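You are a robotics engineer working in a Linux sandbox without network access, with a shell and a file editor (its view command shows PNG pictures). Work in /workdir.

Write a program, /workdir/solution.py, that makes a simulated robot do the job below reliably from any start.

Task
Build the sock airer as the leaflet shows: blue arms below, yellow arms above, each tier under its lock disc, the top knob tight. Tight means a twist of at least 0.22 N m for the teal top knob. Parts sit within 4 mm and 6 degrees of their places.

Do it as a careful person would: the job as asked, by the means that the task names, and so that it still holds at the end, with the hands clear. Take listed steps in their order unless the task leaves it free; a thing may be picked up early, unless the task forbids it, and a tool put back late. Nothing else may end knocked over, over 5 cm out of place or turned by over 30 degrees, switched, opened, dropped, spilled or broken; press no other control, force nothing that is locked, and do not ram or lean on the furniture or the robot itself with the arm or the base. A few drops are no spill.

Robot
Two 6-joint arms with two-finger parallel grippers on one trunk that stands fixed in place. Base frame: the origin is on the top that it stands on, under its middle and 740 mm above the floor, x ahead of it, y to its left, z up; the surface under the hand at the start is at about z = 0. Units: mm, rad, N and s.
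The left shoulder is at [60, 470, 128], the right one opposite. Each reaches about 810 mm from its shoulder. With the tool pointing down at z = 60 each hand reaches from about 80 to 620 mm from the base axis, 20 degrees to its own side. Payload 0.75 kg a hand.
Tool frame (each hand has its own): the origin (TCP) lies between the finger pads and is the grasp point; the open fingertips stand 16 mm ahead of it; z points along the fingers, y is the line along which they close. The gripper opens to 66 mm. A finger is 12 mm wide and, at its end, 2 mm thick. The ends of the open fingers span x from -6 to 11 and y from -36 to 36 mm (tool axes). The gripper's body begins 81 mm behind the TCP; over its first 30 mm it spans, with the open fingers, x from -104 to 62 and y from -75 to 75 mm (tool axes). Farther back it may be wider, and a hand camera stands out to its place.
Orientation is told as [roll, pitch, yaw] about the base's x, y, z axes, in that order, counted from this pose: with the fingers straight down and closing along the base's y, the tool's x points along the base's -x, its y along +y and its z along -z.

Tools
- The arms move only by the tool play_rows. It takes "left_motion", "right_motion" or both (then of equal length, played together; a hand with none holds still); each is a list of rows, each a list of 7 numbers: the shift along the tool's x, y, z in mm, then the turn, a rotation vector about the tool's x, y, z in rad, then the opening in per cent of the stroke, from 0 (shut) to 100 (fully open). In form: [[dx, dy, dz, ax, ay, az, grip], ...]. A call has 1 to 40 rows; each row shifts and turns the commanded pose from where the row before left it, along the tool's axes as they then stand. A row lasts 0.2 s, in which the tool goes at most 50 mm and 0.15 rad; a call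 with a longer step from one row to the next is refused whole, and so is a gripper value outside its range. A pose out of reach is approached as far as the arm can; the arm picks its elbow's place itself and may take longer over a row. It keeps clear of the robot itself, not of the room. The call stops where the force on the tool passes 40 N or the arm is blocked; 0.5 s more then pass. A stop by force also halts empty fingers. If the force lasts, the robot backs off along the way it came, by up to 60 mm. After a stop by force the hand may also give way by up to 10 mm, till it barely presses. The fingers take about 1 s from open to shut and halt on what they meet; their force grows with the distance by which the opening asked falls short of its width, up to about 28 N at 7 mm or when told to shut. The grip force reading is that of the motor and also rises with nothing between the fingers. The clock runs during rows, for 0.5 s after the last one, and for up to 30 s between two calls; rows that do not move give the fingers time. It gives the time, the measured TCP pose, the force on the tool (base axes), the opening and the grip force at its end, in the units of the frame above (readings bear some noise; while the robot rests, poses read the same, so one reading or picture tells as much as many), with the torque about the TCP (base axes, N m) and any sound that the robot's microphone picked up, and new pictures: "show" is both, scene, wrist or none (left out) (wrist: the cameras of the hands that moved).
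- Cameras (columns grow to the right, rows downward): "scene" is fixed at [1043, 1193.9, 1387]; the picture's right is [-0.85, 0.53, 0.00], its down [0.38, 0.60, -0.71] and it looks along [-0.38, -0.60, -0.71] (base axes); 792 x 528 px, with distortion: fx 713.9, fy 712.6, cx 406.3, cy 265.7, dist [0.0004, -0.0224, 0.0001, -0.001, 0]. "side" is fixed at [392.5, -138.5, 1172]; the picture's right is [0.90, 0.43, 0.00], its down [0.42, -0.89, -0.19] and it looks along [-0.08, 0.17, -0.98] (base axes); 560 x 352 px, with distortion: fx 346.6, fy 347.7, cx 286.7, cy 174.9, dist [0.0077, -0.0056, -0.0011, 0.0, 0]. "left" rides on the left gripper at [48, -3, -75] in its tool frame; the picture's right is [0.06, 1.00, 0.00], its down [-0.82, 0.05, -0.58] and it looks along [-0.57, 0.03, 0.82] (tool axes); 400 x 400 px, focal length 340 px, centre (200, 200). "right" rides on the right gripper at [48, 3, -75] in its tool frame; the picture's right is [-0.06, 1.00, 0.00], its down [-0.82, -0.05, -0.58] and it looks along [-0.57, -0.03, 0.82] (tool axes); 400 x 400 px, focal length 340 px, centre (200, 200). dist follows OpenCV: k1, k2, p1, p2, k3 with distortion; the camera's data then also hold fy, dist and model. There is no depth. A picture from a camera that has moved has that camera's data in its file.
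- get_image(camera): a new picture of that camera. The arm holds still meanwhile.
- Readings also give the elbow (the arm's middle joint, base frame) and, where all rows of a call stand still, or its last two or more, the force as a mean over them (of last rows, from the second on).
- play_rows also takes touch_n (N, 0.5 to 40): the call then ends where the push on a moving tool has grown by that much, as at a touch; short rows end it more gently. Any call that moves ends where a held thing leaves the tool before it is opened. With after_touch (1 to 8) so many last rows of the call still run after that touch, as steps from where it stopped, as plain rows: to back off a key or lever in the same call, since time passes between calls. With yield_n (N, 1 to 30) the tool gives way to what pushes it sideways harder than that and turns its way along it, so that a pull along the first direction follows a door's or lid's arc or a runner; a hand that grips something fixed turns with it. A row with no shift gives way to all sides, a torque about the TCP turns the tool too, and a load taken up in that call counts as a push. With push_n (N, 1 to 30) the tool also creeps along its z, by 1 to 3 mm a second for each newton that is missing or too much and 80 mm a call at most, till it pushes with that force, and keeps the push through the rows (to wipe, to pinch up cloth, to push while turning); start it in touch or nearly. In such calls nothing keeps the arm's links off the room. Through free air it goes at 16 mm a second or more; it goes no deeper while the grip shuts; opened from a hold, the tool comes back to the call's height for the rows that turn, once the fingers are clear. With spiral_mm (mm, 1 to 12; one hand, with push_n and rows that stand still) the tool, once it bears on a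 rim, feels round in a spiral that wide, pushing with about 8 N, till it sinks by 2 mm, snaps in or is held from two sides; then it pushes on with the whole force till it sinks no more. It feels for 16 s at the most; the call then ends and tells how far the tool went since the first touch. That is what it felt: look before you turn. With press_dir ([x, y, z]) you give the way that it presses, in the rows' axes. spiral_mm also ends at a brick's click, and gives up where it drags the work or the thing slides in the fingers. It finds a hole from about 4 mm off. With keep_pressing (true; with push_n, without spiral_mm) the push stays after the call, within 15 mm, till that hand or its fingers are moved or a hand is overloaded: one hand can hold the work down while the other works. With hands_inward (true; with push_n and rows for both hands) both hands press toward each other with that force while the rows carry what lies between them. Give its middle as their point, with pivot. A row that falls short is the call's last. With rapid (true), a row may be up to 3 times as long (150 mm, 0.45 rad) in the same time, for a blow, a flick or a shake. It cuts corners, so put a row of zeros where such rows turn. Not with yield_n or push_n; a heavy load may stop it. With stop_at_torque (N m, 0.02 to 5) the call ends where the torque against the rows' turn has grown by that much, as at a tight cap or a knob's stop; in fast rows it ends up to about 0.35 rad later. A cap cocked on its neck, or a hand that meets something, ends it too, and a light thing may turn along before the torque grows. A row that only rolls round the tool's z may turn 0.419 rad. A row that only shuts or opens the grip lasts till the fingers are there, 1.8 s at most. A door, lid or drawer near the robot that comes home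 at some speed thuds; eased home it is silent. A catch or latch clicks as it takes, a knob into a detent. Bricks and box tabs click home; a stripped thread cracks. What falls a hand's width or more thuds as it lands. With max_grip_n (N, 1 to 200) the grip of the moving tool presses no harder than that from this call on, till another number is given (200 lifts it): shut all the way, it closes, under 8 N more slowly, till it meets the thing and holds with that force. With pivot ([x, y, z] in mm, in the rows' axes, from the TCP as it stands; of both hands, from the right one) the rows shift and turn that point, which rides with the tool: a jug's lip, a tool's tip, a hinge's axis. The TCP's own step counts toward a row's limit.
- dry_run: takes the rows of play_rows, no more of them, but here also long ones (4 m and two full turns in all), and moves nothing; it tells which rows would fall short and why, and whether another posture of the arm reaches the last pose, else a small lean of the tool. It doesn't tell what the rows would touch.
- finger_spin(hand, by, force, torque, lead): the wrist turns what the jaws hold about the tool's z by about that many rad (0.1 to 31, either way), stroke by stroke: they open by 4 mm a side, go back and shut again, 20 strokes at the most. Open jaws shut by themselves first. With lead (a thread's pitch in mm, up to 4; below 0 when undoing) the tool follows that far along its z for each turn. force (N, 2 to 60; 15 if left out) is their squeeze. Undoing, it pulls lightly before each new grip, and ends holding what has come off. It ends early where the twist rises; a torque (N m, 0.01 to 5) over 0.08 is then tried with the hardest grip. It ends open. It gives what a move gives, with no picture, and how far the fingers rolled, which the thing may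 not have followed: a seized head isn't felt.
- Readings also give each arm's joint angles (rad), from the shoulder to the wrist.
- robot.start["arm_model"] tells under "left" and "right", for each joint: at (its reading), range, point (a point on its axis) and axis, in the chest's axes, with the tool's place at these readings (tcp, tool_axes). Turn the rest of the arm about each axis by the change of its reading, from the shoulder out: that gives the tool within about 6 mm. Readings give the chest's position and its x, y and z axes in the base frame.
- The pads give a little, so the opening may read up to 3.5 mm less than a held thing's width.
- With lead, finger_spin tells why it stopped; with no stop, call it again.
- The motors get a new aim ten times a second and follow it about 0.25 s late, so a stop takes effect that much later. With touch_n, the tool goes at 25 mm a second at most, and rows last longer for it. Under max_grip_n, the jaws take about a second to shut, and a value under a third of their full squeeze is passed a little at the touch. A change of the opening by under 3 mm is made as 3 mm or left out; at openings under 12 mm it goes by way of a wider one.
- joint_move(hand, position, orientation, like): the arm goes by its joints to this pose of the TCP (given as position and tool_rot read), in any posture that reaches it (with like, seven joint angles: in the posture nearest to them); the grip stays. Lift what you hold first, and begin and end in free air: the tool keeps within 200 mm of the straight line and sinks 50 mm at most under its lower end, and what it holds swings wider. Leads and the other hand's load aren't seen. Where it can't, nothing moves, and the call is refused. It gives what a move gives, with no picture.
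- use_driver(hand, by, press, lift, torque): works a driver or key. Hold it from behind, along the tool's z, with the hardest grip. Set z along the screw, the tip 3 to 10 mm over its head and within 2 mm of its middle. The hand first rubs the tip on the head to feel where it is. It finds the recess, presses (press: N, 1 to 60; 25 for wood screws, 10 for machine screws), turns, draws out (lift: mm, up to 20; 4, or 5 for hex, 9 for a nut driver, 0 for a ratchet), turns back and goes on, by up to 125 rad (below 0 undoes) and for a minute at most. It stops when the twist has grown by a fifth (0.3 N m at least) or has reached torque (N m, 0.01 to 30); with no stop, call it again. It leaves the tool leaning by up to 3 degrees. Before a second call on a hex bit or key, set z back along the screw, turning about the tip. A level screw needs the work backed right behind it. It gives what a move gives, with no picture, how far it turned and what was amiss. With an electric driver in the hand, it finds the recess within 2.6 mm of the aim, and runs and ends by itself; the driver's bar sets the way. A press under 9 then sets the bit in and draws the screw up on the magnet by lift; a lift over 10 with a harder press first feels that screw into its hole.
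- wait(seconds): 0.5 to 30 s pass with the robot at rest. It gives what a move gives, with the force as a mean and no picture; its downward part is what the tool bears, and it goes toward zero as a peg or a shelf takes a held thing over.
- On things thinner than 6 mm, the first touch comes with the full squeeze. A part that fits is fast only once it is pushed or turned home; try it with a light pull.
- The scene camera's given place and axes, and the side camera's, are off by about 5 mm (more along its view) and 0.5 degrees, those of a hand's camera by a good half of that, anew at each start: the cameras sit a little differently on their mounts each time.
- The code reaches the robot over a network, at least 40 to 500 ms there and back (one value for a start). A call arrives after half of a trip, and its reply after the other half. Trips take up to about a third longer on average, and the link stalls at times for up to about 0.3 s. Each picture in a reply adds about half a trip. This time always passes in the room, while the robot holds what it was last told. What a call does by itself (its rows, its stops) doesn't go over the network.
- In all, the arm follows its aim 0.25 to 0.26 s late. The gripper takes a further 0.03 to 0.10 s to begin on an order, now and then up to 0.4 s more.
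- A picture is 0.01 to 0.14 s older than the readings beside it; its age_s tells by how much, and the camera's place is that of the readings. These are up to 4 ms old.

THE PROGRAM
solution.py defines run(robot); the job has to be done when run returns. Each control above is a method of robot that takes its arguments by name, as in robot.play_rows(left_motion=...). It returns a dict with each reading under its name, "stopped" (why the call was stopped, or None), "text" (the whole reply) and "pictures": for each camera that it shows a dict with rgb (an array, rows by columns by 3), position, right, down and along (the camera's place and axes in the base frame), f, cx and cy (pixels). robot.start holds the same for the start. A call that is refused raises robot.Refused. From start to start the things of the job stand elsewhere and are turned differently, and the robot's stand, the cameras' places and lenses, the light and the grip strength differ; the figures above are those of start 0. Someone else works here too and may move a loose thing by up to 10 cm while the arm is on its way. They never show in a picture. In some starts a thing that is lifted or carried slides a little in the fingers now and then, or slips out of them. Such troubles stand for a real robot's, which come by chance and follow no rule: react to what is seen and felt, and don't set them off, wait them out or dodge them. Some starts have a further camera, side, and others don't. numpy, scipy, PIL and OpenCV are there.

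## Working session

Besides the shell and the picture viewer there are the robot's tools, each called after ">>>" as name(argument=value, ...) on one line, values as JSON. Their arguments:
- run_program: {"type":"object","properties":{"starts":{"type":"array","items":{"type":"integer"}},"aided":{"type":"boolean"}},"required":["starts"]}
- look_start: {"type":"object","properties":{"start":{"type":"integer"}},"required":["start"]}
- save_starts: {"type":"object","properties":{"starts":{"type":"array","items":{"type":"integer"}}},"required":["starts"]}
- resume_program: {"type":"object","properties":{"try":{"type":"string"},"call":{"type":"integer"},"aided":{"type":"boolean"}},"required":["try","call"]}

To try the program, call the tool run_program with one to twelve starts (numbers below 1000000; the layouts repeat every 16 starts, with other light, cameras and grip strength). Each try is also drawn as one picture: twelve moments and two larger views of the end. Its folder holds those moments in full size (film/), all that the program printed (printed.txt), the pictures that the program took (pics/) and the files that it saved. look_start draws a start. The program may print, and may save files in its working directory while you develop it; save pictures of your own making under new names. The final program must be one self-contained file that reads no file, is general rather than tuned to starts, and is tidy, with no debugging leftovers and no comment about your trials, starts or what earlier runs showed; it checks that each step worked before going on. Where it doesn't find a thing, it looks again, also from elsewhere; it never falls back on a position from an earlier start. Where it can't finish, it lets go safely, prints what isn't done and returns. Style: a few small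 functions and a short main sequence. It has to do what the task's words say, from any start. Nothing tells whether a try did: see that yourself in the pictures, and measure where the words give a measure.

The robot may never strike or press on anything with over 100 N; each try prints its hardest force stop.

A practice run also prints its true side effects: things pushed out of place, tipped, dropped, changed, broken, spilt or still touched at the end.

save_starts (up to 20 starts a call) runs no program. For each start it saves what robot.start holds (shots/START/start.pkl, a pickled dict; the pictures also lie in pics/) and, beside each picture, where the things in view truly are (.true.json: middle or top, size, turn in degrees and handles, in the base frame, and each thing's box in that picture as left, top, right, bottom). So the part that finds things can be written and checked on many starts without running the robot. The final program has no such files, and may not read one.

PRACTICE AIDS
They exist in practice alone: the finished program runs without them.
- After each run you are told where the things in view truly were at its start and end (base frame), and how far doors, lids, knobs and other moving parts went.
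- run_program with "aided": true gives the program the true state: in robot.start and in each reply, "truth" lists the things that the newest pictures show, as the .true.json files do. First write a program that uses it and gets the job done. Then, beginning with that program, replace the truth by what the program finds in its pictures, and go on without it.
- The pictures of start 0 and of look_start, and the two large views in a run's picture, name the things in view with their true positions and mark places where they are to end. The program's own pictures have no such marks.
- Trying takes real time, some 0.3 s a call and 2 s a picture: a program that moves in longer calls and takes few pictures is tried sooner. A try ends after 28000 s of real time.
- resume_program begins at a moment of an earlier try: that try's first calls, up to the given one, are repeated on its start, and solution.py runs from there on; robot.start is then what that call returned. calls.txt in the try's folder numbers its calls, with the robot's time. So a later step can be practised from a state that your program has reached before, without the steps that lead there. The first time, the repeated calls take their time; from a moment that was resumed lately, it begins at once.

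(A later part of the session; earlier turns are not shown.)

```bash
cd /workdir && cat src/p4_hand.py
```

```text
# ---------------------------------------------------------------- the arms

DOWN = np.diag([-1.0, 1.0, -1.0])
FINGER = np.array([[x, y, z] for xs, ys, z in (((-2, 8.2), (0, 1.5), 16.5), ((-20, 17.5), (5, 24), -30), ((-30, 23), (8, 37), -58))
                   for x in xs for y in ys], float)
JOINT_WEIGHT = np.array([450, 450, 330, 150, 200, 100])
SLACK = spread(0.9, 0.2)
ARM_DOUBT = np.r_[np.array([1.5, 0.6, 0.6, 3, 2.2, 3.5]) * DEG, spread(4, 0.4), 1.5, 1.5, 1.5, 0.3 * DEG, SLACK]


class Linkage:
    """The arm's joints: waist, shoulder, elbow, forearm roll, wrist pitch, wrist roll."""

    def __init__(self, start, side):
        model = start['arm_model'][side]
        point = np.array(model['point'])
        self.shoulder = point[1] + start['chest position']
        self.upper, self.fore, self.tool = norm(point[3] - point[1]), norm(point[5] - point[3]), norm(model['tcp'] - point[5])
        outward = np.cross(model['axis'][1], Z)
        self.crook = np.arctan2((point[3] - point[1]) @ outward, (point[3] - point[1]) @ Z) - model['at'][1]
        self.low, self.high = np.array(model['range'])[[0, 1, 3, 4, 5, 6]].T

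    def chain(self, q):
        """Elbow, wrist, the tool's pose and the six joint axes, for one or many postures."""
        q = np.asarray(q, float)
        waist = spin(2, q[..., 0])
        fore = waist @ spin(1, q[..., 1] + q[..., 2])
        rolled = fore @ spin(2, q[..., 3])
        R = rolled @ spin(1, q[..., 4]) @ spin(2, q[..., 5])
        elbow = self.shoulder + self.upper * (waist @ spin(1, q[..., 1] + self.crook))[..., 2]
        wrist = elbow + self.fore * fore[..., 2]
        T = np.zeros(q.shape[:-1] + (4, 4))
        T[..., :3, :3], T[..., :3, 3], T[..., 3, 3] = R, wrist + self.tool * R[..., 2], 1
        return elbow, wrist, T, np.stack([waist[..., 2], waist[..., 1], waist[..., 1], fore[..., 2], rolled[..., 1], R[..., 2]], -1)

    def forward(self, q):
        return self.chain(q)[2]

    def jacobian(self, q):
        elbow, wrist, T, axes = self.chain(q)
        return np.vstack([np.cross(axes.T, T[:3, 3] - [self.shoulder, self.shoulder, elbow, wrist, wrist, wrist]).T, axes])

    def inverse(self, T):
        """The elbow-up posture for one or many poses; the arm is stretched out where it falls short."""
        to = T[..., :3, 3] - self.tool * T[..., :3, 2] - self.shoulder
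        far = norm(to, axis=-1)
        bend = np.arccos(np.clip((far ** 2 - self.upper ** 2 - self.fore ** 2) / (2 * self.upper * self.fore), -1, 1))
        lean = np.arctan2(norm(to[..., :2], axis=-1), to[..., 2]) - np.arctan2(self.fore * np.sin(bend), self.upper + self.fore * np.cos(bend))
        waist = np.arctan2(to[..., 1], to[..., 0])
        W = spin(1, -lean - bend) @ spin(2, -waist) @ T[..., :3, :3]
        return np.stack([waist, lean - self.crook, bend + self.crook, np.arctan2(W[..., 1, 2], W[..., 0, 2]),
                         np.arccos(W[..., 2, 2].clip(-1, 1)), np.arctan2(W[..., 2, 1], -W[..., 2, 0])], -1)

    def margin(self, q):
        """How far (rad) postures stay from the joints' ends and from a straight elbow or wrist."""
        low = np.maximum(self.low, [-9, -9, self.crook + 0.2, -9, 0.15, -9])
        return np.minimum(q - low, self.high - q).min(-1)


class Hand:
    """One arm with its gripper and camera. Poses are true ones: the arm's own errors are learnt and allowed for."""

    def __init__(self, robot, belief, side):
        self.robot, self.belief, self.side = robot, belief, side
        self.links, self.index = Linkage(robot.start, side), belief.add(ARM_DOUBT)
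        self.motors, self.held, self.other, self.parked, self.stick = None, None, None, False, np.zeros((2, 6))
        self.read(robot.start)
        self.aim, self.aim_known, self.opening = self.links.forward(self.motors), False, self.width
        self.camera = Camera(self, robot.start['pictures'][side])

    def read(self, reply):
        T = pose(reply[self.side + '_position'], Rotation.from_euler('xyz', reply[self.side + '_tool_rot']).as_matrix() @ DOWN)
        motors = self.links.inverse(T)
        if self.motors is not None:
            keep = np.exp(-norm((motors - self.motors) * [3, 3, 3, 1.5, 1.5, 0.7]))
            self.stick *= keep ** 0.3
            self.belief.blur(self.index[-6:], SLACK * np.sqrt(1 - keep ** 2), keep)
        self.motors, self.width, self.reply = motors, reply[self.side + '_grip_width'], reply
        self.force, self.torque = np.array(reply[self.side + '_force']), np.array(reply[self.side + '_ft_torque'])

    def flex(self, q):
        """How the errors of the mount and the links, and the slack, shift and turn the tool."""
        elbow, wrist, T, axes = self.links.chain(q)
        out = T[:3, 3] - self.links.shoulder
        lengths = np.pad(np.c_[unit(elbow - self.links.shoulder), unit(wrist - elbow), axes[:, 1]], ((0, 3), (0, 0)))
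        sag = lever(out)[:, 3:] @ axes[:, 1] * (norm((wrist - self.links.shoulder)[:2]) - 400) / 200
        return np.c_[lever(out), lengths, sag, np.eye(6)]

    def pose(self):
        errors = self.belief.mean[self.index]
        if getattr(self, 'known', (None,))[0] != (errors.tobytes(), self.motors.tobytes()):
            q = self.motors + errors[:6]
            flex = self.flex(q) @ errors[6:]
            self.known = (errors.tobytes(), self.motors.tobytes()), moved(self.links.forward(q), flex[:3], flex[3:])
        return self.known[1].copy()

    def slope(self):
        q, J = self.motors + self.belief.mean[self.index[:6]], np.zeros((6, len(self.belief.mean)))
        J[:, self.index] = np.c_[self.links.jacobian(q), self.flex(q)]
        return J

    def motors_for(self, T):
        errors = self.belief.mean[self.index]
        flex = self.flex(self.links.inverse(T)) @ errors[6:]
        return self.links.inverse(moved(T, -flex[:3], -flex[3:])) - errors[:6]

    def plinth(self):
        """The room round the arm's base that the robot keeps the hand out of; it goes by the motors' readings."""
        foot = self.links.shoulder * [1, 1, 0]
        T = pose(foot + [120, -90 * np.sign(foot[1]), 65], DOWN)
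        return Fixture(PLINTH, pose(foot + T[:3, 3] - self.links.forward(self.motors_for(T))[:3, 3]))

    def lag(self, q):
        """How far each joint stays off its aim when it has last moved up (row 0) or down (row 1)."""
        out = norm((self.links.chain(q)[1] - self.links.shoulder)[:2])
        return np.array([[-2.7, 0.023 * out - 4.9, 0, -3, -3, -3], [3, 0.08 * out - 4.2, 14, 3, 3, 3]]) / 1000 + self.stick

    def rows(self, aims):
        """Rows that take the commanded pose through these aims; the robot rounds them, so they are given rounded."""
        rows = []
        for aim in aims:
            start = self.aim
            far, angle = gap(start, aim)
            count = int(max(far / 48, angle / 0.145)) + 1
            for k in range(count):
                step = inv(self.aim) @ between(start, aim, (k + 1) / count)
                shift, turn = step[:3, 3].round(1), turn_of(step).round(4)
                self.aim = self.aim @ pose(shift, turn)
                rows.append([float(v) for v in (*shift, *turn, np.clip(self.opening / 0.66, 0, 100))])
        return rows

    def play(self, aims, **options):
        """Plays the aims; returns why the robot stopped, if it did."""
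        lead, rows = self.links.inverse(self.aim) - self.motors, self.rows(aims)
        for k in range(0, len(rows), 40):
            self.read(self.robot.play_rows(**{self.side + '_motion': rows[k:k + 40]}, **options))
            if self.reply['stopped'] or 'out of reach' in self.reply['text']:
                self.aim, self.aim_known = self.links.forward(self.motors + lead), False
                if self.held and 'left the tool' in self.reply['text']:
                    raise Trouble('the %s has slipped out' % self.held.name)
                return self.reply['stopped'] or 'out of reach'
        return None

    def follow(self, path, learn=0.0, **options):
        """Takes the tool through these poses, aiming each joint beyond its friction; one that need not move is left alone."""
        postures = np.array([self.motors] + [self.motors_for(T) for T in path])
        idle = abs(postures - self.motors).max(0) * JOINT_WEIGHT < 0.35
        aims, way, rest = [], np.sign(postures[-1] - postures[0]), self.links.inverse(self.aim)
        for last, q in zip(postures, postures[1:]):
            way = np.where(abs(q - last) > 3e-4, np.sign(q - last), way)
            aims.append(np.where(idle, rest, q - np.where(way > 0, *self.lag(q))))
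        stopped = self.play(self.links.forward(aims), **options)
        if not stopped:
            self.stick += learn * np.clip(self.motors - q, -0.008, 0.008) * np.array([way > 0, way < 0]) * ~idle
        return stopped

    def glide(self, T, step=25, learn=0.0, via=None):
        """Goes straight to a pose, or by way of another, slowing down towards the end."""
        stops, path = [self.pose()] + [via] * (via is not None) + [T], []
        for start, end in zip(stops, stops[1:]):
            far, angle = gap(start, end)
            count = int(1.5 * max(far / step, angle / 0.1)) + 3
            path += [between(start, end, share) for share in np.sin(np.linspace(0, np.pi / 2, count + 1)[1:])]
        return self.follow(path, learn)

    def miss(self, T, point=(0, 0, 0)):
        """How far a point of the tool's frame is from where it would be with the tool at T."""
        return apply(self.pose(), point) - apply(T, point)

    def reach(self, T, within=1.0, step=25, point=(0, 0, 0), height=0.3):
        """Goes to a pose in free air, and comes down to it anew until the point is there; its height counts for less."""
        run_up = moved(T, 8 * Z + 2.5 * unit(np.cross(T[:3, 3] - self.links.shoulder, Z)))
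        for attempt in range(6):
            if self.glide(T, step, 0.4 if attempt == 0 else 0.6, run_up if attempt else None) not in (None, 'out of reach'):
                raise Trouble('the %s hand met something' % self.side)
            note('      reach', attempt, within, self.miss(T, point))
            if norm(self.miss(T, point) * [1, 1, height]) < within + 0.12 * attempt and gap(self.pose(), T)[1] < DEG:
                return

    def jump(self, T):
        """A move by the joints in free air, after which the commanded pose is known again."""
        aim = self.links.forward(self.motors_for(T))
        angles = Rotation.from_matrix(aim[:3, :3] @ DOWN).as_euler('xyz')
        try:
            self.read(self.robot.joint_move(hand=self.side, position=aim[:3, 3].tolist(), orientation=angles.tolist()))
        except self.robot.Refused as refusal:
            raise Trouble('the %s hand cannot move: %s' % (self.side, refusal))
        self.aim, self.aim_known = aim, True

    def grip(self, opening, **options):
        self.opening = opening
        self.play([self.aim] * 2, **options)

    def fingers(self):
        """Each finger's corners in the tool's frame."""
        return [(FINGER + self.width / 2 * Y) * [1, side, 1] for side in (1, -1)]

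    def look(self):
        """A picture; the fingertips in it tell how the camera sits, till that is known."""
        view = View(self.robot.get_image(camera=self.side)['pictures'][self.side], self.camera, np.zeros(self.camera.size, bool))
        if self.belief.cov[self.camera.index, self.camera.index].max() > 0.7 and not self.held:
            view.see([Thing(self.belief, 'finger', FINGERTIP, np.diag([1, side, 1, 1]) @ pose(self.width / 2 * Y), spread(0.15, 0.1), self)
                      for side in (1, -1)], 0.75)
        view.mask = self.camera.cover(self.fingers())
        return view
```

```bash
cd /workdir && cat src/p5_plan.py src/p2_shapes.py
```

```text
# ---------------------------------------------------------------- finding room to move

FINGER_BALLS = np.array([[2.5, 1, 13, 3], [8.5, 1, 13, 3], [1, 4, 3, 5], [9, 4, 3, 5], [-2, 8, -10, 7], [11, 8, -10, 7],
                         [-6, 14, -27, 11], [12, 14, -27, 11], [-10, 19, -50, 15], [20, 19, -50, 15]], float)
BODY_BALLS = np.array([[x, y, -95, 23] for x in (-14, 12) for y in (-56, -28, 0, 28, 56)]
                      + [[44, 0, -90, 20], [-50, 0, -118, 20], [-86, 0, -114, 33], [0, 0, -140, 48], [0, 0, -195, 45]], float)
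CHANCE = np.random.default_rng(0)


def tool_turn(yaw, lean):
    """The tool pointing down with its x along this yaw, and its body leaning away from its x."""
    return spin(2, yaw + np.pi) @ spin(1, lean) @ DOWN


def clearance(hand, postures, opening, skip=(), load=True):
    """How far the arm, its gripper and what it holds stay from everything else, for each posture."""
    elbow, wrist, T, _ = hand.links.chain(postures)
    balls = np.vstack([(FINGER_BALLS + [0, opening / 2, 0, 0]) * [1, side, 1, 1] for side in (1, -1)] + [BODY_BALLS])
    if hand.held and load:
        balls = np.vstack([balls, np.pad(apply(hand.held.local(), hand.held.shape.skin), ((0, 0), (0, 1)))])
    forearm = np.moveaxis(np.linspace(elbow, wrist, 6)[:-1], 0, 1)
    points = np.concatenate([apply(T, balls[:, :3]), forearm], 1)
    radii = np.broadcast_to(np.r_[balls[:, 3], np.full(5, 42)], points.shape[:2])
    room = np.full(points.shape[:2], 40.0)
    for thing in hand.belief.things + hand.belief.fixtures + [hand.plinth()]:
        if thing is not hand.held and thing not in skip:
            local, skin = apply(inv(thing.pose()), points), thing.shape.skin
            close = (np.maximum(local - skin.max(0), skin.min(0) - local).max(-1) < radii + 40)
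            room[close] = np.minimum(room[close], thing.shape.distance(local[close]) - radii[close])
    return room.min(1)


def between_postures(a, b, step):
    return np.linspace(a, b, 2 + int(norm((b - a) * JOINT_WEIGHT) / step))


def route(hand, goal):
    """Postures that lead to the goal in straight joint moves, well clear of everything, or None."""
    links = hand.links
    ends = np.array([links.inverse(hand.pose()), goal])
    opening = max(hand.width, hand.opening)
    tight = clearance(hand, ends, opening)

    def free(postures, wanted):
        away = norm((postures[:, None] - ends) * JOINT_WEIGHT, axis=2)
        return clearance(hand, postures, opening) > np.minimum(wanted, (tight + 0.12 * away).min(1)) - 2

    if free(between_postures(*ends, 20), 22).all():
        return ends[1:]
    for count, wanted in ((150, 22), (600, 22), (600, 17), (900, 12)):
        share = CHANCE.uniform(-0.4, 1.4, (count, 1)).clip(0, 1)
        shake = CHANCE.normal(size=(count, 6)) * [0.25, 0.3, 0.3, 0.2, 0.25, 0.5] * CHANCE.uniform(0.15, 1.2, (count, 1))
        shake[:, 4] -= shake[:, 1] + shake[:, 2]
        vias = ends[0] + share * (ends[1] - ends[0]) + shake
        vias = vias[(links.margin(vias) > 0.05) & (links.forward(vias)[:, 2, 2] < -0.4)]
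        nodes = np.vstack([ends, vias[free(vias, wanted)]])
        cost, sound = norm((nodes[:, None] - nodes) * JOINT_WEIGHT, axis=2) + 80, set()
        for _ in range(count * 2):
            _, before = dijkstra(cost, indices=1, return_predecessors=True)
            path = [0]
            while path[-1] > 1 or path == [0]:
                path.append(before[path[-1]])
            if path[-1] < 0:
                break
            for a, b in zip(path, path[1:]):
                if (a, b) not in sound and not free(between_postures(nodes[a], nodes[b], 20), wanted).all():
                    cost[a, b] = cost[b, a] = np.inf
                    break
                sound.add((a, b))
            else:
                return nodes[path[1:]]
    return None


def travel(hand, T):
    """Takes the tool to a pose through free air."""
    if not hand.other.parked:
        park(hand.other)
    hand.parked = False
    vias = route(hand, hand.links.inverse(T))
    if vias is None:
        raise Trouble('no free way for the %s hand' % hand.side)
    for via in vias:
        start = hand.links.inverse(hand.pose())
        count = 2 + int(max(norm((via - start) * JOINT_WEIGHT) / 40, abs(via - start).max() / 0.1))
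        share = (1 - np.cos(np.linspace(0, np.pi, count + 1)[1:, None])) / 2
        if hand.follow(hand.links.forward(start + share * (via - start))) not in (None, 'out of reach'):
            raise Trouble('the %s hand met something' % hand.side)


def park(hand):
    hand.other.parked, was = True, hand.other.parked
    travel(hand, pose(hand.links.shoulder + [250, 0, 170], DOWN))
    if not hand.aim_known:
        hand.jump(hand.pose())
    hand.parked, hand.other.parked = True, was


def strain(hand, poses, opening, least, **options):
    """A cost for standing at each pose: it grows near the arm's limits and near things, and is infinite beyond them."""
    postures = hand.links.inverse(poses)
    margin = hand.links.margin(postures)
    cost, ok = np.full(len(poses), np.inf), (margin > 0.03) & (poses[:, 2, 2] < -0.55)
    if ok.any():
        room = clearance(hand, postures[ok], opening, **options)
        cost[ok] = np.where(room > least, 2 * np.exp(-margin[ok] / 0.12) + np.exp(-(room - least) / 5), np.inf)
    return cost


def look_at(hand, point, far, slant=0.0, heading=None):
    """A picture of a point from this far and about this slant from above, the camera on the side of the heading."""
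    yaw, lean = (a.ravel() for a in np.meshgrid(np.arange(24) * 15 * DEG, np.arange(-30, 50, 7.5) * DEG))
    poses, mount = np.tile(np.eye(4), (len(yaw), 1, 1)), hand.camera.local()
    poses[:, :3, :3] = tool_turn(yaw, lean)
    sight = mount[:3, :3] @ unit(np.array([0, -0.12, 1]))
    poses[:, :3, 3] = point - poses[:, :3, :3] @ (mount[:3, 3] + far * sight)
    hand.opening = 0 if hand.held else 66
    cost = strain(hand, poses, 66, 25) + 4 * abs(np.arccos(-(poses[:, :3, :3] @ sight)[:, 2]) - slant)
    if heading is None:
        cost += norm((hand.links.inverse(poses) - hand.motors) * JOINT_WEIGHT, axis=1) / 400
    else:
        cost += abs(wrap(yaw - heading))
    if np.isinf(cost.min()):
        raise Trouble('no place to look from')
    travel(hand, poses[cost.argmin()])
    return hand.look()

# ---------------------------------------------------------------- shapes of the parts

def line(a, b, step=2.5):
    """Points along an edge, each with the edge's direction."""
    a, b = np.array(a, float), np.array(b, float)
    count = max(2, int(norm(b - a) / step))
    share = np.arange(1, count + 1)[:, None] / (count + 1)
    return np.c_[a + share * (b - a), np.tile(unit(b - a), (count, 1))]


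def loop(corners, step=2.5):
    return np.vstack([line(corners[i - 1], corners[i], step) for i in range(len(corners))])


def ring(radius, z, count=48):
    a = np.arange(count) * 2 * np.pi / count
    return np.c_[radius * np.cos(a), radius * np.sin(a), np.full(count, z), -np.sin(a), np.cos(a), 0 * a]


def hexagon(flats, z):
    a = (np.arange(6) + 0.5) * SIXTH
    return np.c_[np.cos(a) * flats / 3 ** 0.5, np.sin(a) * flats / 3 ** 0.5, np.full(6, z)]


def hex_bar(flats, z0, z1):
    return np.vstack([line(a, b, 5) for a, b in zip(hexagon(flats, z0), hexagon(flats, z1))])


class Solid:
    """An upright block, or a prism of some radius round an upright line. If drawn, its outline counts as an edge."""

    def __init__(self, low, high, radius=0.0, sides=4, drawn=False):
        self.middle, self.half = np.add(high, low) / 2, np.subtract(high, low) / 2
        self.radius, self.sides, self.drawn = radius, sides, drawn
        around = ring(1, 0, sides)[:, :3]
        normals = np.vstack([around, Z, -Z])
        inset = np.r_[np.full(sides, radius * (np.cos(np.pi / sides) if sides > 6 else 1)), 0, 0]
        self.faces = np.c_[normals, normals @ self.middle + abs(normals) @ self.half + inset]
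        corners = ring(radius, 0, int(8 + radius / 2))[:, :3] if radius else self.half * [[1, 1, 0], [-1, 1, 0], [-1, -1, 0], [1, -1, 0]]
        rim = corners if radius else np.vstack([corners, loop(corners, 14)[:, :3]])
        self.skin = np.vstack([self.middle + rim + z * Z for z in np.linspace(-1, 1, 2 + int(self.half[2] / 12)) * self.half[2]])

    def distance(self, points):
        x, y, z = np.moveaxis(abs(points - self.middle) - self.half, -1, 0)
        side = np.hypot(x.clip(0), y.clip(0)) + np.maximum(x, y).clip(None, 0) - self.radius
        return np.hypot(side.clip(0), z.clip(0)) + np.maximum(side, z).clip(None, 0)

    def hides(self, points, eye):
        room = self.faces[:, 3] - 0.15 - points @ self.faces[:, :3].T
        rate = (eye - points) @ self.faces[:, :3].T + 1e-9
        return np.where(rate < 0, room / rate, 0).max(-1).clip(0) < np.where(rate > 0, room / rate, 1).min(-1).clip(None, 1)

    def outline(self, eye):
        eye = eye - self.middle
        if self.radius:
            turns = np.arctan2(eye[1], eye[0]) + np.arccos(min(1, self.radius / norm(eye[:2]))) * np.array([1, -1])
            feet = self.middle + spin(2, turns) @ X * self.radius
            return [line(foot - self.half, foot + self.half, 4) for foot in feet]
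        edges = []
        for (i, j), (a, b) in itertools.product(((0, 1), (0, 2), (1, 2)), itertools.product((1, -1), repeat=2)):
            if (a * eye[i] > self.half[i]) != (b * eye[j] > self.half[j]):
                corner, along = np.zeros(3), self.half * np.eye(3)[3 - i - j]
                corner[[i, j]] = a * self.half[i], b * self.half[j]
                edges.append(line(self.middle + corner - along, self.middle + corner + along, 0.8 + norm(along) / 35))
        return edges


def drum(radius, z0, z1, drawn=False, sides=32, at=(0, 0)):
    return Solid((*at, z0), (*at, z1), radius, sides, drawn)


class Shape:
    """A part's sharp edges and solids, its colour, the turn after which it looks the same, its width and height at the grip,
    its bore, and solids that show only from the side."""

    def __init__(self, edges, solids, colour=None, period=0.0, width=0.0, grip=0.0, bore=0.0, flanks=()):
        self.edges, self.solids, self.colour, self.period = edges, solids, colour, period
        self.width, self.grip, self.bore, self.flanks = width, grip, bore, list(flanks)
        self.skin = np.vstack([solid.skin for solid in solids])
        self.top, self.size = self.skin[:, 2].max(), norm(self.skin[:, :2], axis=1).max()

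    def outline(self, eye):
        """Its edges as seen from the eye; of a shape without sharp edges, only those against the background."""
        drawn = [solid for solid in self.solids if solid.drawn] + self.flanks * int(unit(eye - self.solids[0].middle)[2] < 0.5)
        edges = np.vstack(self.edges + [edge for solid in drawn for edge in solid.outline(eye)])
        return edges if self.edges else edges[~self.hides(edges[:, :3] + 40 * unit(edges[:, :3] - eye), eye)]

    def distance(self, points):
        return np.min([solid.distance(points) for solid in self.solids], 0)

    def hides(self, points, eye):
        """Which points it hides from the eye."""
        rise = (eye - points)[..., 2:]
        passes = [norm((points + (eye - points) * ((z - points[..., 2:]) / rise).clip(0))[..., :2], axis=-1) for z in (0, self.top)]
        return np.any([solid.hides(points, eye) for solid in self.solids], 0) & (np.max(passes, 0) >= self.bore)


def arm_shape(length, colour):
    """An arm, from the middle of its tab's root: the bar, the tab, and the row of pegs."""
    solids = [Solid((-5.8, -4.85, 0), (length - 5.8, 4.85, 9.8), drawn=True), Solid((-5.8, -4, -20.5), (5.8, 4, 1), drawn=True),
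              Solid((26, -3.5, -44), (length - 12, 3.5, -4))]
    pegs = [Solid((x - 3.6, -5, -43.5), (x + 3.6, 5, -26)) for x in range(34, length, 46)]
    return Shape([], solids, colour, 2 * np.pi, 9, 4.5, flanks=pegs)


def pole_shape(body, hexed, tip):
    solids = [drum(13, 0, body), drum(6.6, body, hexed - 2, sides=6), drum(4, hexed - 2, hexed + tip - 0.5, tip > 0)]
    edges = [ring(13, body, 48), hex_bar(13.9, body, hexed - 3.5), loop(hexagon(13.9, hexed - 3.5), 1.5), loop(hexagon(10.8, hexed), 1.0)]
    return Shape(edges + [ring(3.1, hexed + tip, 24)] * (tip > 0), solids, None, SIXTH, 13.3, hexed - 18, flanks=solids[:1])


SLOT = np.array([[12.9, -4.05, 24], [24.8, -4.05, 24], [24.8, 4.05, 24], [12.9, 4.05, 24]])
FOOT = Shape([ring(90, 18, 160), ring(14.2, 34, 48), hex_bar(13.3, 34, 56), loop(hexagon(10.8, 62), 0.9)],
             [drum(90, 0, 18), drum(15, 22, 33), drum(6.5, 30, 60, sides=6)], 'pale', SIXTH, 13.3, 45)
DISH = Shape([ring(100, 14, 140), ring(16.5, 30, 48)], [drum(100, 0, 13.5), drum(16.4, 0, 30)], 'teal', 0, 41, 16, 15.5)
LONG_POLE, SHORT_POLE = pole_shape(115, 189, 0), pole_shape(87, 131, 12)
HUB = Shape([ring(28.7, 24), loop(hexagon(14.2, 24)), np.vstack([loop(SLOT @ spin(2, k * SIXTH).T) for k in range(6)])],
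            [drum(28.7, 0, 24, True)], 'pale', SIXTH, 57.4, 12)
DISC = Shape([ring(28.6, 10, 64), ring(9.9, 10, 32)], [drum(29, 0, 9.5, True)], 'pale', 0, 58, 0)
KNOB = Shape([ring(16, 18, 64)], [drum(16, 4, 18, True), drum(10, 0, 4)], 'teal', 0, 32, 10)
BLUE_ARM, YELLOW_ARM = arm_shape(144, 'blue'), arm_shape(98, 'yellow')
FINGERTIP = Shape([line((-2, 0, 16.5), (8.2, 0, 16.5), 0.7), line((-2, 0, 16.5), (-16.1, 4.1, -20), 2), line((8.2, 1.5, 16.5), (11.2, 8.6, 1.5), 1)],
                  [drum(1, 0, 1)])
HOLDER = Shape([loop(np.array([[65, 35, 16], [-65, 35, 16], [-65, -35, 16], [65, -35, 16]]))], [Solid((-65, -35, 0), (65, 35, 16))], 'wood', np.pi)
PLINTH = Shape([], [drum(110, 0, 90)])
UNSEEN = Shape([], [Solid((-150, -650, 0), (600, 650, 205))])
ROOM = Shape([], [Solid((-900, -900, -50), (900, 900, 0)), drum(48, 0, 130), Solid((-400, -330, 0), (-125, 330, 110)),
                  Solid((-400, -330, 0), (-175, 330, 220)), Solid((-400, -330, 0), (-220, 330, 330))]
             + [drum(31, z - 40, z + 40, at=(17 - 0.28 * z, 0)) for z in range(160, 700, 80)]
             + [drum(radius, 0, top, at=(60, y)) for y in (470, -470) for radius, top in ((115, 25), (75, 170))])
```

```bash
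cd /workdir && cat src/p7_skills.py
```

```text
# ---------------------------------------------------------------- taking and placing

PAD = np.array([3, 0, 12.0])
RISE = 45
TAB = 22
TWIST = 0.33
LEANS = np.array([-30, -20, -10, 0, 10, 20, 30, 40, 50]) * DEG


def copies(shape):
    """The turns that leave a shape as it was."""
    return np.array([pose(turn=angle * Z) for angle in np.arange(0, 6.28, shape.period or 15 * DEG)])


@functools.cache
def grasps(shape):
    """Ways to hold a shape: the tool's poses in its frame, and what each costs."""
    def clear(lean):
        return 1.2 + 4.5 * np.cos(lean) + 5.1 * abs(np.sin(lean))

    if shape.period > np.pi:
        ways = [((out, 0, shape.grip), tool_turn(yaw, lean), lean, out / 40 + 0.4 * (yaw == 0))
                for out, yaw, lean in itertools.product((16, 24, 34, 46, 60, 82), (np.pi, 0), LEANS)]
        ways += [((out, side * (clear(lean) - 5), 5), spin(0, -side * np.pi / 2) @ tool_turn(yaw, lean), lean, 1 + 0.5 * (out < 30))
                 for out, side, yaw, lean in itertools.product((16, 57), (1, -1), (np.pi, 0), LEANS[1:6:2])]
        ways += [((0, 3 * side, -15), spin(0, -side * angle * DEG) @ tool_turn(-side * facing * np.pi / 2, 0), 0, 1)
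                 for side in (1, -1) for angle, facing in ((40, 1), (45, 1), (50, 1), (55, 1), (50, -1), (55, -1), (135, 1), (135, -1))]
    elif shape.colour:
        ways = [((0, 0, max(shape.grip, clear(lean))), tool_turn(yaw, lean), lean, 0)
                for yaw in (np.arange(4) * 15 * DEG if shape is HUB else [SIXTH / 2]) for lean in LEANS]
    else:
        ways = [((0, 0, shape.grip if lean < 35 * DEG else 2 * shape.solids[0].half[2] + 18), tool_turn(SIXTH / 2, lean), lean, 0)
                for lean in (*LEANS, 70 * DEG, 100 * DEG)]
    return (np.array([pose(place, turn) @ pose(-PAD) for place, turn, _, _ in ways]),
            np.array([cost + 2 * (lean - 0.15) ** 2 for _, _, lean, cost in ways]))


def opening_for(shape):
    return min(66, shape.width + 15)


def ease(hand, part, T, heights, opening, least):
    """For each grasp: the least strain of holding the part at T and above it, and the turn of the part that gives it."""
    turns, poses = copies(part.shape), grasps(part.shape)[0]
    tools = (T @ turns[:, None] @ poses).reshape(-1, 4, 4)
    cost = np.zeros(len(tools))
    for height in heights:
        ok = np.isfinite(cost)
        cost[ok] += strain(hand, raised(tools[ok], height), opening, least - min(part.failures, 6) / 2, skip=[part], load=False) / len(heights)
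    cost = cost.reshape(len(turns), -1)
    if part.shape is KNOB and T[2, 3] > 100:
        cost = sum(np.roll(cost, k, 0) for k in range(-2, 3)) / 3
    return cost.min(0), turns[cost.argmin(0)]


def taking(hand, part, start):
    return ease(hand, part, start, (5, RISE), opening_for(part.shape), 3)


def placing(hand, part, goal, depth):
    return ease(hand, part, goal, (5, depth + 20), min(66, part.shape.width + 8), 2)


def plan(hands, part, start, goal, depth=20):
    """The best hand and grasp for taking a part from a start to a goal, with their cost and the turn of the goal that goes with them."""
    poses, costs = grasps(part.shape)
    plans = []
    for hand in hands:
        (at_start, start_turns), (at_goal, goal_turns) = taking(hand, part, start), placing(hand, part, goal, depth)
        k = np.argmin(total := costs + at_start + at_goal + CHANCE.uniform(0, 0.4 * part.failures, len(costs)))
        plans.append((total[k], hand, start_turns[k] @ poses[k], goal_turns[k] @ inv(start_turns[k])))
    return min(plans, key=lambda plan: plan[0])


def best_arm(hands, arms, goals):
    """The arm for the first goal, such that the other arms can still go to the other goals."""
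    at_start = np.array([[taking(hand, arm, arm.pose())[0] for hand in hands] for arm in arms])
    at_goal = np.array([[placing(hand, arms[0], goal, TAB)[0] for hand in hands] for goal in goals])
    table = (at_goal[:, None] + at_start + grasps(arms[0].shape)[1]).min((2, 3)).clip(0, 50)
    table[0] += 0.02 * np.arange(len(arms))
    return arms[linear_sum_assignment(table)[1][0]]


def astray(part):
    """How far a part that rests somewhere may be from where it is thought to be, along and about the base's axes."""
    return spread([4, 4, 0.3], [0.3, 0.3, 15 if part.shape.period == SIXTH and part.pose()[2, 2] > 0.7 else 3 * (part.shape.period > 0)])


def grab(hand, part, grasp):
    """Looks at a part from close by and grips it."""
    hand.opening = 66
    travel(hand, raised(part.pose() @ grasp, 60))
    for height, share in ((28, 1), (14, 0.2)):
        if not confirm(hand.look(), part, share * astray(part), astray(part), level(part.pose())):
            raise Trouble('the %s is not where it was' % part.name)
        hand.opening = opening_for(part.shape)
        hand.reach(raised(part.pose() @ grasp, height), 1.5)
    hand.reach(part.pose() @ grasp, 1.3, 8, PAD, 1)
    show(hand, 'at grasp', part.pose() @ grasp)
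    if norm(hand.miss(part.pose() @ grasp, PAD)) > 6:
        raise Trouble('the fingers do not get to the ' + part.name)
    hand.grip(0)
    if abs(hand.width - part.shape.width) > 3:
        raise Trouble('the fingers missed the %s' % part.name)
    part.hold, part.homes, part.rest = grasp @ pose(PAD), [(part.local(), part.parent)] * 2, part.pose()
    miss = inv(hand.pose() @ pose(PAD)) @ part.pose() @ part.hold
    part.put(pose(PAD + miss[:3, 3] * [1, 0, 1], turn_of(miss) * Y) @ inv(part.hold), spread([0.7, 0.3, 0.7], [0.4, 0.5, 0.7]) * (1 + (part.failures > 0)), hand, part.hold)
    hand.held = part


def lift(hand, rise=RISE):
    hand.glide(raised(hand.pose(), rise), 15)
    show(hand, 'lifted')
    check_hold(hand, hand.look())


def measure_hold(hand, view, jolted=False):
    """Measures how the held part sits between the fingers; tells whether it is there. One that cannot be seen is only felt."""
    part, was = hand.held, hand.held.local()
    part.loosen(spread([1.2 * (part.shape.period > np.pi), 0, 0], 0))
    seen = confirm(view, part, spread([0.3, 0, 0.3], [0, 4 if jolted else 0.5, 0]), spread([4, 0.5, 7], [0.5, 8, 1]), part.hold)
    d = inv(was @ part.hold) @ part.local() @ part.hold; note('HOLD', part.name, d[:3, 3], turn_of(d) / DEG)
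    return (seen or part.score[1] < 20) and abs(hand.width - part.shape.width) < 3.5


def check_hold(hand, *how):
    if not measure_hold(hand, *how):
        raise Trouble('lost hold of the ' + hand.held.name)


def peek(hand, T, thing):
    """A picture from a pose near T at which the held part hides little of the thing."""
    part, yaw = hand.held, np.arctan2(T[1, 0], T[0, 0])
    shifts = np.array(list(itertools.product(np.arange(-60, 31, 10), np.arange(-50, 51, 10), (0, 20, 45, 80))), float)
    poses = np.array([moved(T, shift) for shift in shifts @ spin(2, yaw).T])
    eyes, points = poses @ hand.camera.local(), apply(thing.pose(), thing.shape.edges[-1][:, :3])
    shown = clear_of(hand.camera.cover(hand.fingers()), hand.camera.project(points, eyes))
    back, wider = inv(poses @ part.local()), points + 2 * unit((points - thing.place()) * [1, 1, 0])
    shown &= ~part.shape.hides(apply(back, wider), (back @ eyes)[:, None, :3, 3])
    cost = strain(hand, poses, hand.width, 6) + 5 * (1 - shown.mean(1)) + norm(shifts, axis=1) / 60
    if np.isinf(cost.min()):
        raise Trouble('no place to look from')
    note('peek', shifts[cost.argmin()], shown.mean(1)[cost.argmin()])
    travel(hand, poses[cost.argmin()])
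    return hand.look()


def let_go(hand, rise):
    hand.held = None
    hand.grip(min(66, hand.width + 9))
    hand.glide(raised(back := hand.pose() @ pose(-14 * Z), rise - 10), 12, via=back)


def lower(hand, goal, depth):
    """Lowers the held part from above its guides, wriggling where it sticks; returns how far above the goal it has stopped."""
    back, tip = inv(hand.held.local()), apply(hand.held.local(), hand.held.shape.skin.min(0) * Z * (hand.held.shape.period > np.pi) / 2)

    def height():
        return hand.miss(goal @ back, tip)[2]

    for stage, within in ((depth + 15, 4), (depth + 9, 4), (depth + 3.5, 0.7)):
        hand.reach(raised(goal, stage) @ back, within, 6, tip, 0.2)
        note('   stage', stage, hand.miss(raised(goal, stage) @ back, tip))
    wriggles = 0
    while stage > -3 and wriggles < 3:
        stage = max(min(stage, height()) - (8 if stage > depth - 14 else 20), -3)
        hand.glide(raised(goal, stage) @ back, 5)
        note('   stage %.1f' % stage, hand.miss(raised(goal, stage) @ back, tip), hand.force)
        while height() > max(stage + 4.5, 3) and wriggles < 3:
            wriggles, stage, angles = wriggles + 1, height() - 6, np.linspace(0, 4 * np.pi, 17)[1:]
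            swing = np.sin(angles / 4) * (0.8 + 0.7 * wriggles)
            hand.follow([moved(goal, [s * np.cos(a), s * np.sin(a), stage], s * np.sin(1.5 * a) * 2 * DEG * Z) @ back for a, s in zip(angles, swing)])
            note('   WRIGGLE %.1f' % stage, hand.miss(raised(goal, stage) @ back, tip), hand.force)
    return height()


def guides_of(base):
    """The base and its nearest neighbours, which help to tell where it is."""
    return [base] + [thing for thing in base.belief.things if thing is base.parent or thing.parent is base and thing.shape.period < np.pi][-2:]


def insert(hand, base, seat, depth):
    """Puts the held part onto its seat on the base; the two first meet at this depth above the seat."""
    part = hand.held
    for attempt in range(4):
        above = raised(base.pose() @ seat, depth + 20) @ inv(part.local())
        view = peek(hand, above, base)
        check_hold(hand, view, attempt > 0)
        seen = confirm(view, base, spread([0.3, 0.3, 0.1], [0.2, 0.2, 0.5]), spread([4, 4, 0.5], [0.5, 0.5, 8]))
        if not (view.see(guides_of(base)[1:], 0.6) or seen or base.score[1] < 20):
            raise Trouble('the %s is not where it was' % base.name)
        travel(hand, raised(base.pose() @ seat, depth + 20) @ inv(part.local()))
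        part.rest = base.pose() @ seat
        left = lower(hand, part.rest, depth)
        if left < 3 and part.shape is not KNOB and measure_hold(hand, hand.look()):
            left = (part.place() - apply(base.pose(), seat[:3, 3]))[2] - 0.5
        if left < 3:
            break
        hand.glide(raised(hand.pose(), depth + 20 - left), 6)
    else:
        raise Trouble('the %s does not go in' % part.name)
    note('SEATED', part.name, left, attempt)


def release(hand, base, seat, depth):
    """Lets go of a part on its seat, and looks whether it has stayed there."""
    part, arm = hand.held, hand.held.shape.period > np.pi
    droop = pose(9 * X, 4 * DEG * Y) @ pose(-9 * X) if arm else np.eye(4)
    part.put(seat @ droop, spread([0.5, 0.5, 0.7], [0.5, 1.5 if arm else 0.5, 2 * (part.shape.period > 0)]), base)
    let_go(hand, max(depth + 10, 50))
    seen = hand.look().see([part] + guides_of(base))
    d = inv(seat @ droop) @ part.local(); note('RESULT', part.name, d[:3, 3], turn_of(d) / DEG)
    if part not in seen or gap(part.local(), seat)[0] > 4:
        raise Trouble('the %s has not stayed on its seat' % part.name)


def swing(hand, goal):
    """The angles between which the hand can turn the held part about its axis at the goal."""
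    ends, skip = [], [thing for thing in hand.belief.things if thing.shape in (DISC, SHORT_POLE)]
    for angles in np.outer([1, -1], np.arange(25)) * 5 * DEG:
        poses = np.array([goal @ pose(turn=angle * Z) @ inv(hand.held.local()) for angle in angles])
        ends.append(angles[np.cumprod(strain(hand, poses, 44, 2, skip=skip, load=False)[1:] < 1.3).sum()])
    return ends


def screw(hand, seat):
    """Turns the knob down its thread, stroke by stroke, until it bears the twist beyond what the wrist's friction reads."""
    knob, goal = hand.held, seat @ pose(turn=yaw_of(inv(seat) @ hand.held.pose()) * Z)
    back, (first, last), knob.homes, wrings = inv(knob.local()), swing(hand, goal), [], 0

    def turn(start, end, **options):
        height = max(0, 6 - 0.2 * sum(angle for angle, _ in knob.strokes)) - (end < start - 2 * DEG)
        angles = np.linspace(start, end, 2 + int(abs(end - start) / (5 * DEG)))[1:]
        stopped = hand.follow([raised(goal, height) @ pose(turn=angle * Z) @ back for angle in angles], **options)
        return stopped, yaw_of(inv(goal) @ knob.pose())

    note('swing', first / DEG, last / DEG)
    turn(0, first)
    while len(knob.strokes) < 120 and first - last > 32 * DEG:
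        stopped, angle = turn(first, last + 12 * DEG, learn=0.2, stop_at_torque=0.25)
        knob.strokes.append((first - angle, hand.torque[2]))
        turned, idle, twists = np.sum(knob.strokes, 0)[0], np.median(knob.strokes, 0)[1], [0, 0]
        note('stroke', turned / DEG, stopped, hand.miss(goal @ pose(turn=angle * Z) @ back, PAD), hand.force, hand.torque, hand.width)
        for aim in angle - np.arange(1, 13) * DEG if stopped or hand.torque[2] > idle + 0.12 else ():
            _, angle = turn(aim + DEG, aim)
            twists.append(hand.torque[2] - idle)
            note('   wring', angle / DEG, hand.torque, hand.force, hand.width)
            if np.mean(twists[-3:]) > max(TWIST - 0.015 * wrings, 0.25):
                if turned < 5 * np.pi:
                    raise Trouble('the knob jams on its thread')
                turn(angle, angle + 18 * DEG)
                note('   eased', yaw_of(inv(goal) @ hand.held.pose()) / DEG, hand.torque)
                turn(angle + 18 * DEG, angle + 13 * DEG)
                return
        wrings += max(twists) > 0.15
        hand.grip(44)
        turn(angle, first, learn=0.4)
        hand.grip(0)
        if abs(hand.width - KNOB.width) > 3.5:
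            raise Trouble('lost hold of the knob')
    raise Trouble('the knob does not get tight')


def leave(hand, T):
    """Lets go of a part that rests as it would at T, but for its place and yaw."""
    part, here = hand.held, hand.held.pose()
    T = moved(T, (here - T)[:3, 3] * [1, 1, 0], yaw_of(here @ inv(T)) * Z)
    part.put(T, astray(part) / 2, about=level(T))
    part.rest = T
    let_go(hand, RISE)
    if not confirm(hand.look(), part, spread(0, 0), astray(part), level(T)):
        raise Trouble('the %s is not where it was put' % part.name)


def set_down(hand, T):
    """Lowers the held part to rest at T, or till it bears on the table."""
    back = inv(hand.held.local())
    travel(hand, raised(T, 40) @ back)
    hand.reach(raised(T, 22) @ back, 1.5, 8, PAD, 0.5)
    for stage in (14, 8, 3, -2):
        if hand.glide(aim := raised(T, stage) @ back, 4) or hand.miss(aim, PAD)[2] > 4:
            break
    show(hand, 'set down', T @ back)
    leave(hand, T)


def pick(hands, part, goal, depth):
    """Grips the part so that it can go to the goal; returns the hand and the turn of the goal that suits it."""
    for hand in hands:
        if not hand.aim_known:
            park(hand)
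    cost, hand, grasp, turn = plan(hands, part, part.pose(), goal, depth)
    note('PLAN', part.name, hand.side, cost, grasp[:3, 3], np.arccos(-grasp[2, 2]) / DEG, grasp[:3, 0])
    if np.isinf(cost):
        raise Trouble('no way to move the ' + part.name)
    grab(hand, part, grasp)
    return hand, turn


def move(hands, part, goal):
    hand, turn = pick(hands, part, goal, 20)
    lift(hand)
    set_down(hand, goal @ turn)


def slide(hands, part, goal):
    """Slides a part that is too heavy to carry over the table, bearing a little of its weight."""
    hand, _ = pick(hands, part, goal, 20)
    aim = raised(hand.pose(), 4)
    for _ in range(12):
        shift, turn = (goal[:3, 3] - part.place()) * [1, 1, 0], wrap(yaw_of(goal) - yaw_of(part.pose()), part.shape.period)
        share = min(0.8, 20 / (norm(shift) + 1), 0.15 / (abs(turn) + 0.01))
        if norm(shift) < 5 and abs(turn) < 1.5 * DEG or gap(aim, hand.pose())[0] > 45:
            break
        last, aim = aim, moved(aim, share * shift, share * turn * Z)
        hand.follow([between(last, aim, k / 5) for k in range(1, 6)])
        show(hand, 'slid', aim)
    hand.glide(raised(hand.pose(), 1))
    show(hand, 'eased')
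    leave(hand, goal)


def room_at(belief, points, skip):
    """How far points over the table are from everything that stands on it."""
    solids = [(inv(thing.pose()), solid) for thing in belief.things + belief.fixtures if thing not in skip for solid in thing.shape.solids]
    columns = points[..., None, :] * [1, 1, 0] + np.outer([12, 30], Z)
    return np.min([solid.distance(apply(back, columns)).min(-1) for back, solid in solids if solid is not ROOM.solids[0]], 0)


def sides(shape):
    """The turns with which a shape lies on its side."""
    return [spin(0, np.pi / 2), spin(0, -np.pi / 2)] if shape.period > np.pi else [rest[0] for rest in rests(shape)[1:]]


def free_spots(part, turn, site=None):
    """Some poses on the table, turned thus and by any yaw, that are clear of other things; the nearest come first.
    Those that are to stay free of the airer on its site keep more room."""
    belief, skin = part.belief, part.shape.skin @ turn.T
    marks = [middle_of(thing.shape, thing.pose()) for thing in belief.things + belief.fixtures[1:]]
    spots = np.array([pose((x, y, -skin[:, 2].min()), spin(2, CHANCE.uniform(0, 7)) @ turn) for x in range(-60, 500, 12) for y in range(-480, 481, 12)])
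    rim = apply(spots, part.shape.skin[ConvexHull(skin[:, :2]).vertices[::1 + int(part.shape.solids[0].radius / 15)]])
    rim = np.concatenate([rim, (rim + np.roll(rim, 1, 1)) / 2, rim.mean(1, keepdims=True)], 1)
    ok = np.any([rim[..., 0] < x + 25 - 0.1 * abs(rim[..., 1] - y) for x, y, _ in marks], 0).all(1)
    if site is not None:
        ok &= (norm((rim - site)[..., :2], axis=2) > 230).all(1)
    spots = spots[ok][room_at(belief, rim[ok], [part]).min(1) > (20 if site is None else 32)]
    order = np.argsort(norm(spots[:, :3, 3] - part.place(), axis=1))
    return spots[order[np.unique((np.linspace(0, 0.99, 90) ** 2 * len(order)).astype(int))[:len(order)]]]


def best_spot(hands, part, goal, site):
    """A free pose on the table to which the part can be taken, and from which it can go on to the goal or else be stood up."""
    for turns in ([np.eye(3)], lying := sides(part.shape)):
        options = []
        for turn in turns:
            for k, spot in enumerate(free_spots(part, turn, site)):
                onward = pose((*spot[:2, 3], -part.shape.skin[:, 2].min()), yaw_of(spot) * Z) if turns is lying else goal
                if np.isfinite(cost := plan(hands, part, part.pose(), spot)[0]):
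                    options.append((cost + plan(hands, part, spot, onward)[0] + k / 60, len(options), spot))
        if options and np.isfinite(min(options)[0]):
            return min(options)[2]
    raise Trouble('no way to move the ' + part.name)


def spot_for_held(hand):
    """A free pose on the table for what the hand holds, upright if the hold allows that."""
    part = hand.held
    for turn in [np.eye(3), *sides(part.shape), part.pose()[:3, :3]]:
        spots = free_spots(part, turn)
        cost = sum(strain(hand, raised(spots, height) @ inv(part.local()), opening_for(part.shape), 3, load=False) for height in (5, RISE))
        if np.isfinite(cost).any():
            return spots[np.argmin(cost + np.linspace(0, 1, len(spots)))]
    raise Trouble('no place to put the ' + part.name)


def put_aside(hands, part, goal, site=None):
    move(hands, part, best_spot(hands, part, goal, site))


def mount(hands, part, base, seat, depth):
    """Takes a part to its seat, by way of the table if no grasp suits both ends. After a slip it may be on its guides already."""
    if part.failures > 1:
        align(hands, base)
    off = inv(base.pose() @ seat) @ part.pose()
    guided = norm(off[:2, 3]) < 5 and off[2, 3] < depth + 5 and off[2, 2] > 0.9
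    if guided and off[2, 3] < 3 and part.shape is not KNOB:
        return part.put(seat @ off, spread(0.7, 1), base)
    for _ in range(0 if guided else 2):
        if np.isinf(plan(hands, part, part.pose(), base.pose() @ seat, depth)[0]):
            put_aside(hands, part, base.pose() @ seat)
    hand, turn = pick(hands, part, base.pose() @ seat, depth)
    if part.shape is not KNOB:
        lift(hand, max(RISE, guided * (depth + 20 - off[2, 3])))
        insert(hand, base, seat @ turn, depth)
    else:
        if not guided:
            lift(hand)
            insert(hand, base, raised(seat @ turn, 5), depth - 5)
            part.strokes = []
        screw(hand, base.pose() @ seat)
    release(hand, base, seat @ turn, depth)
```

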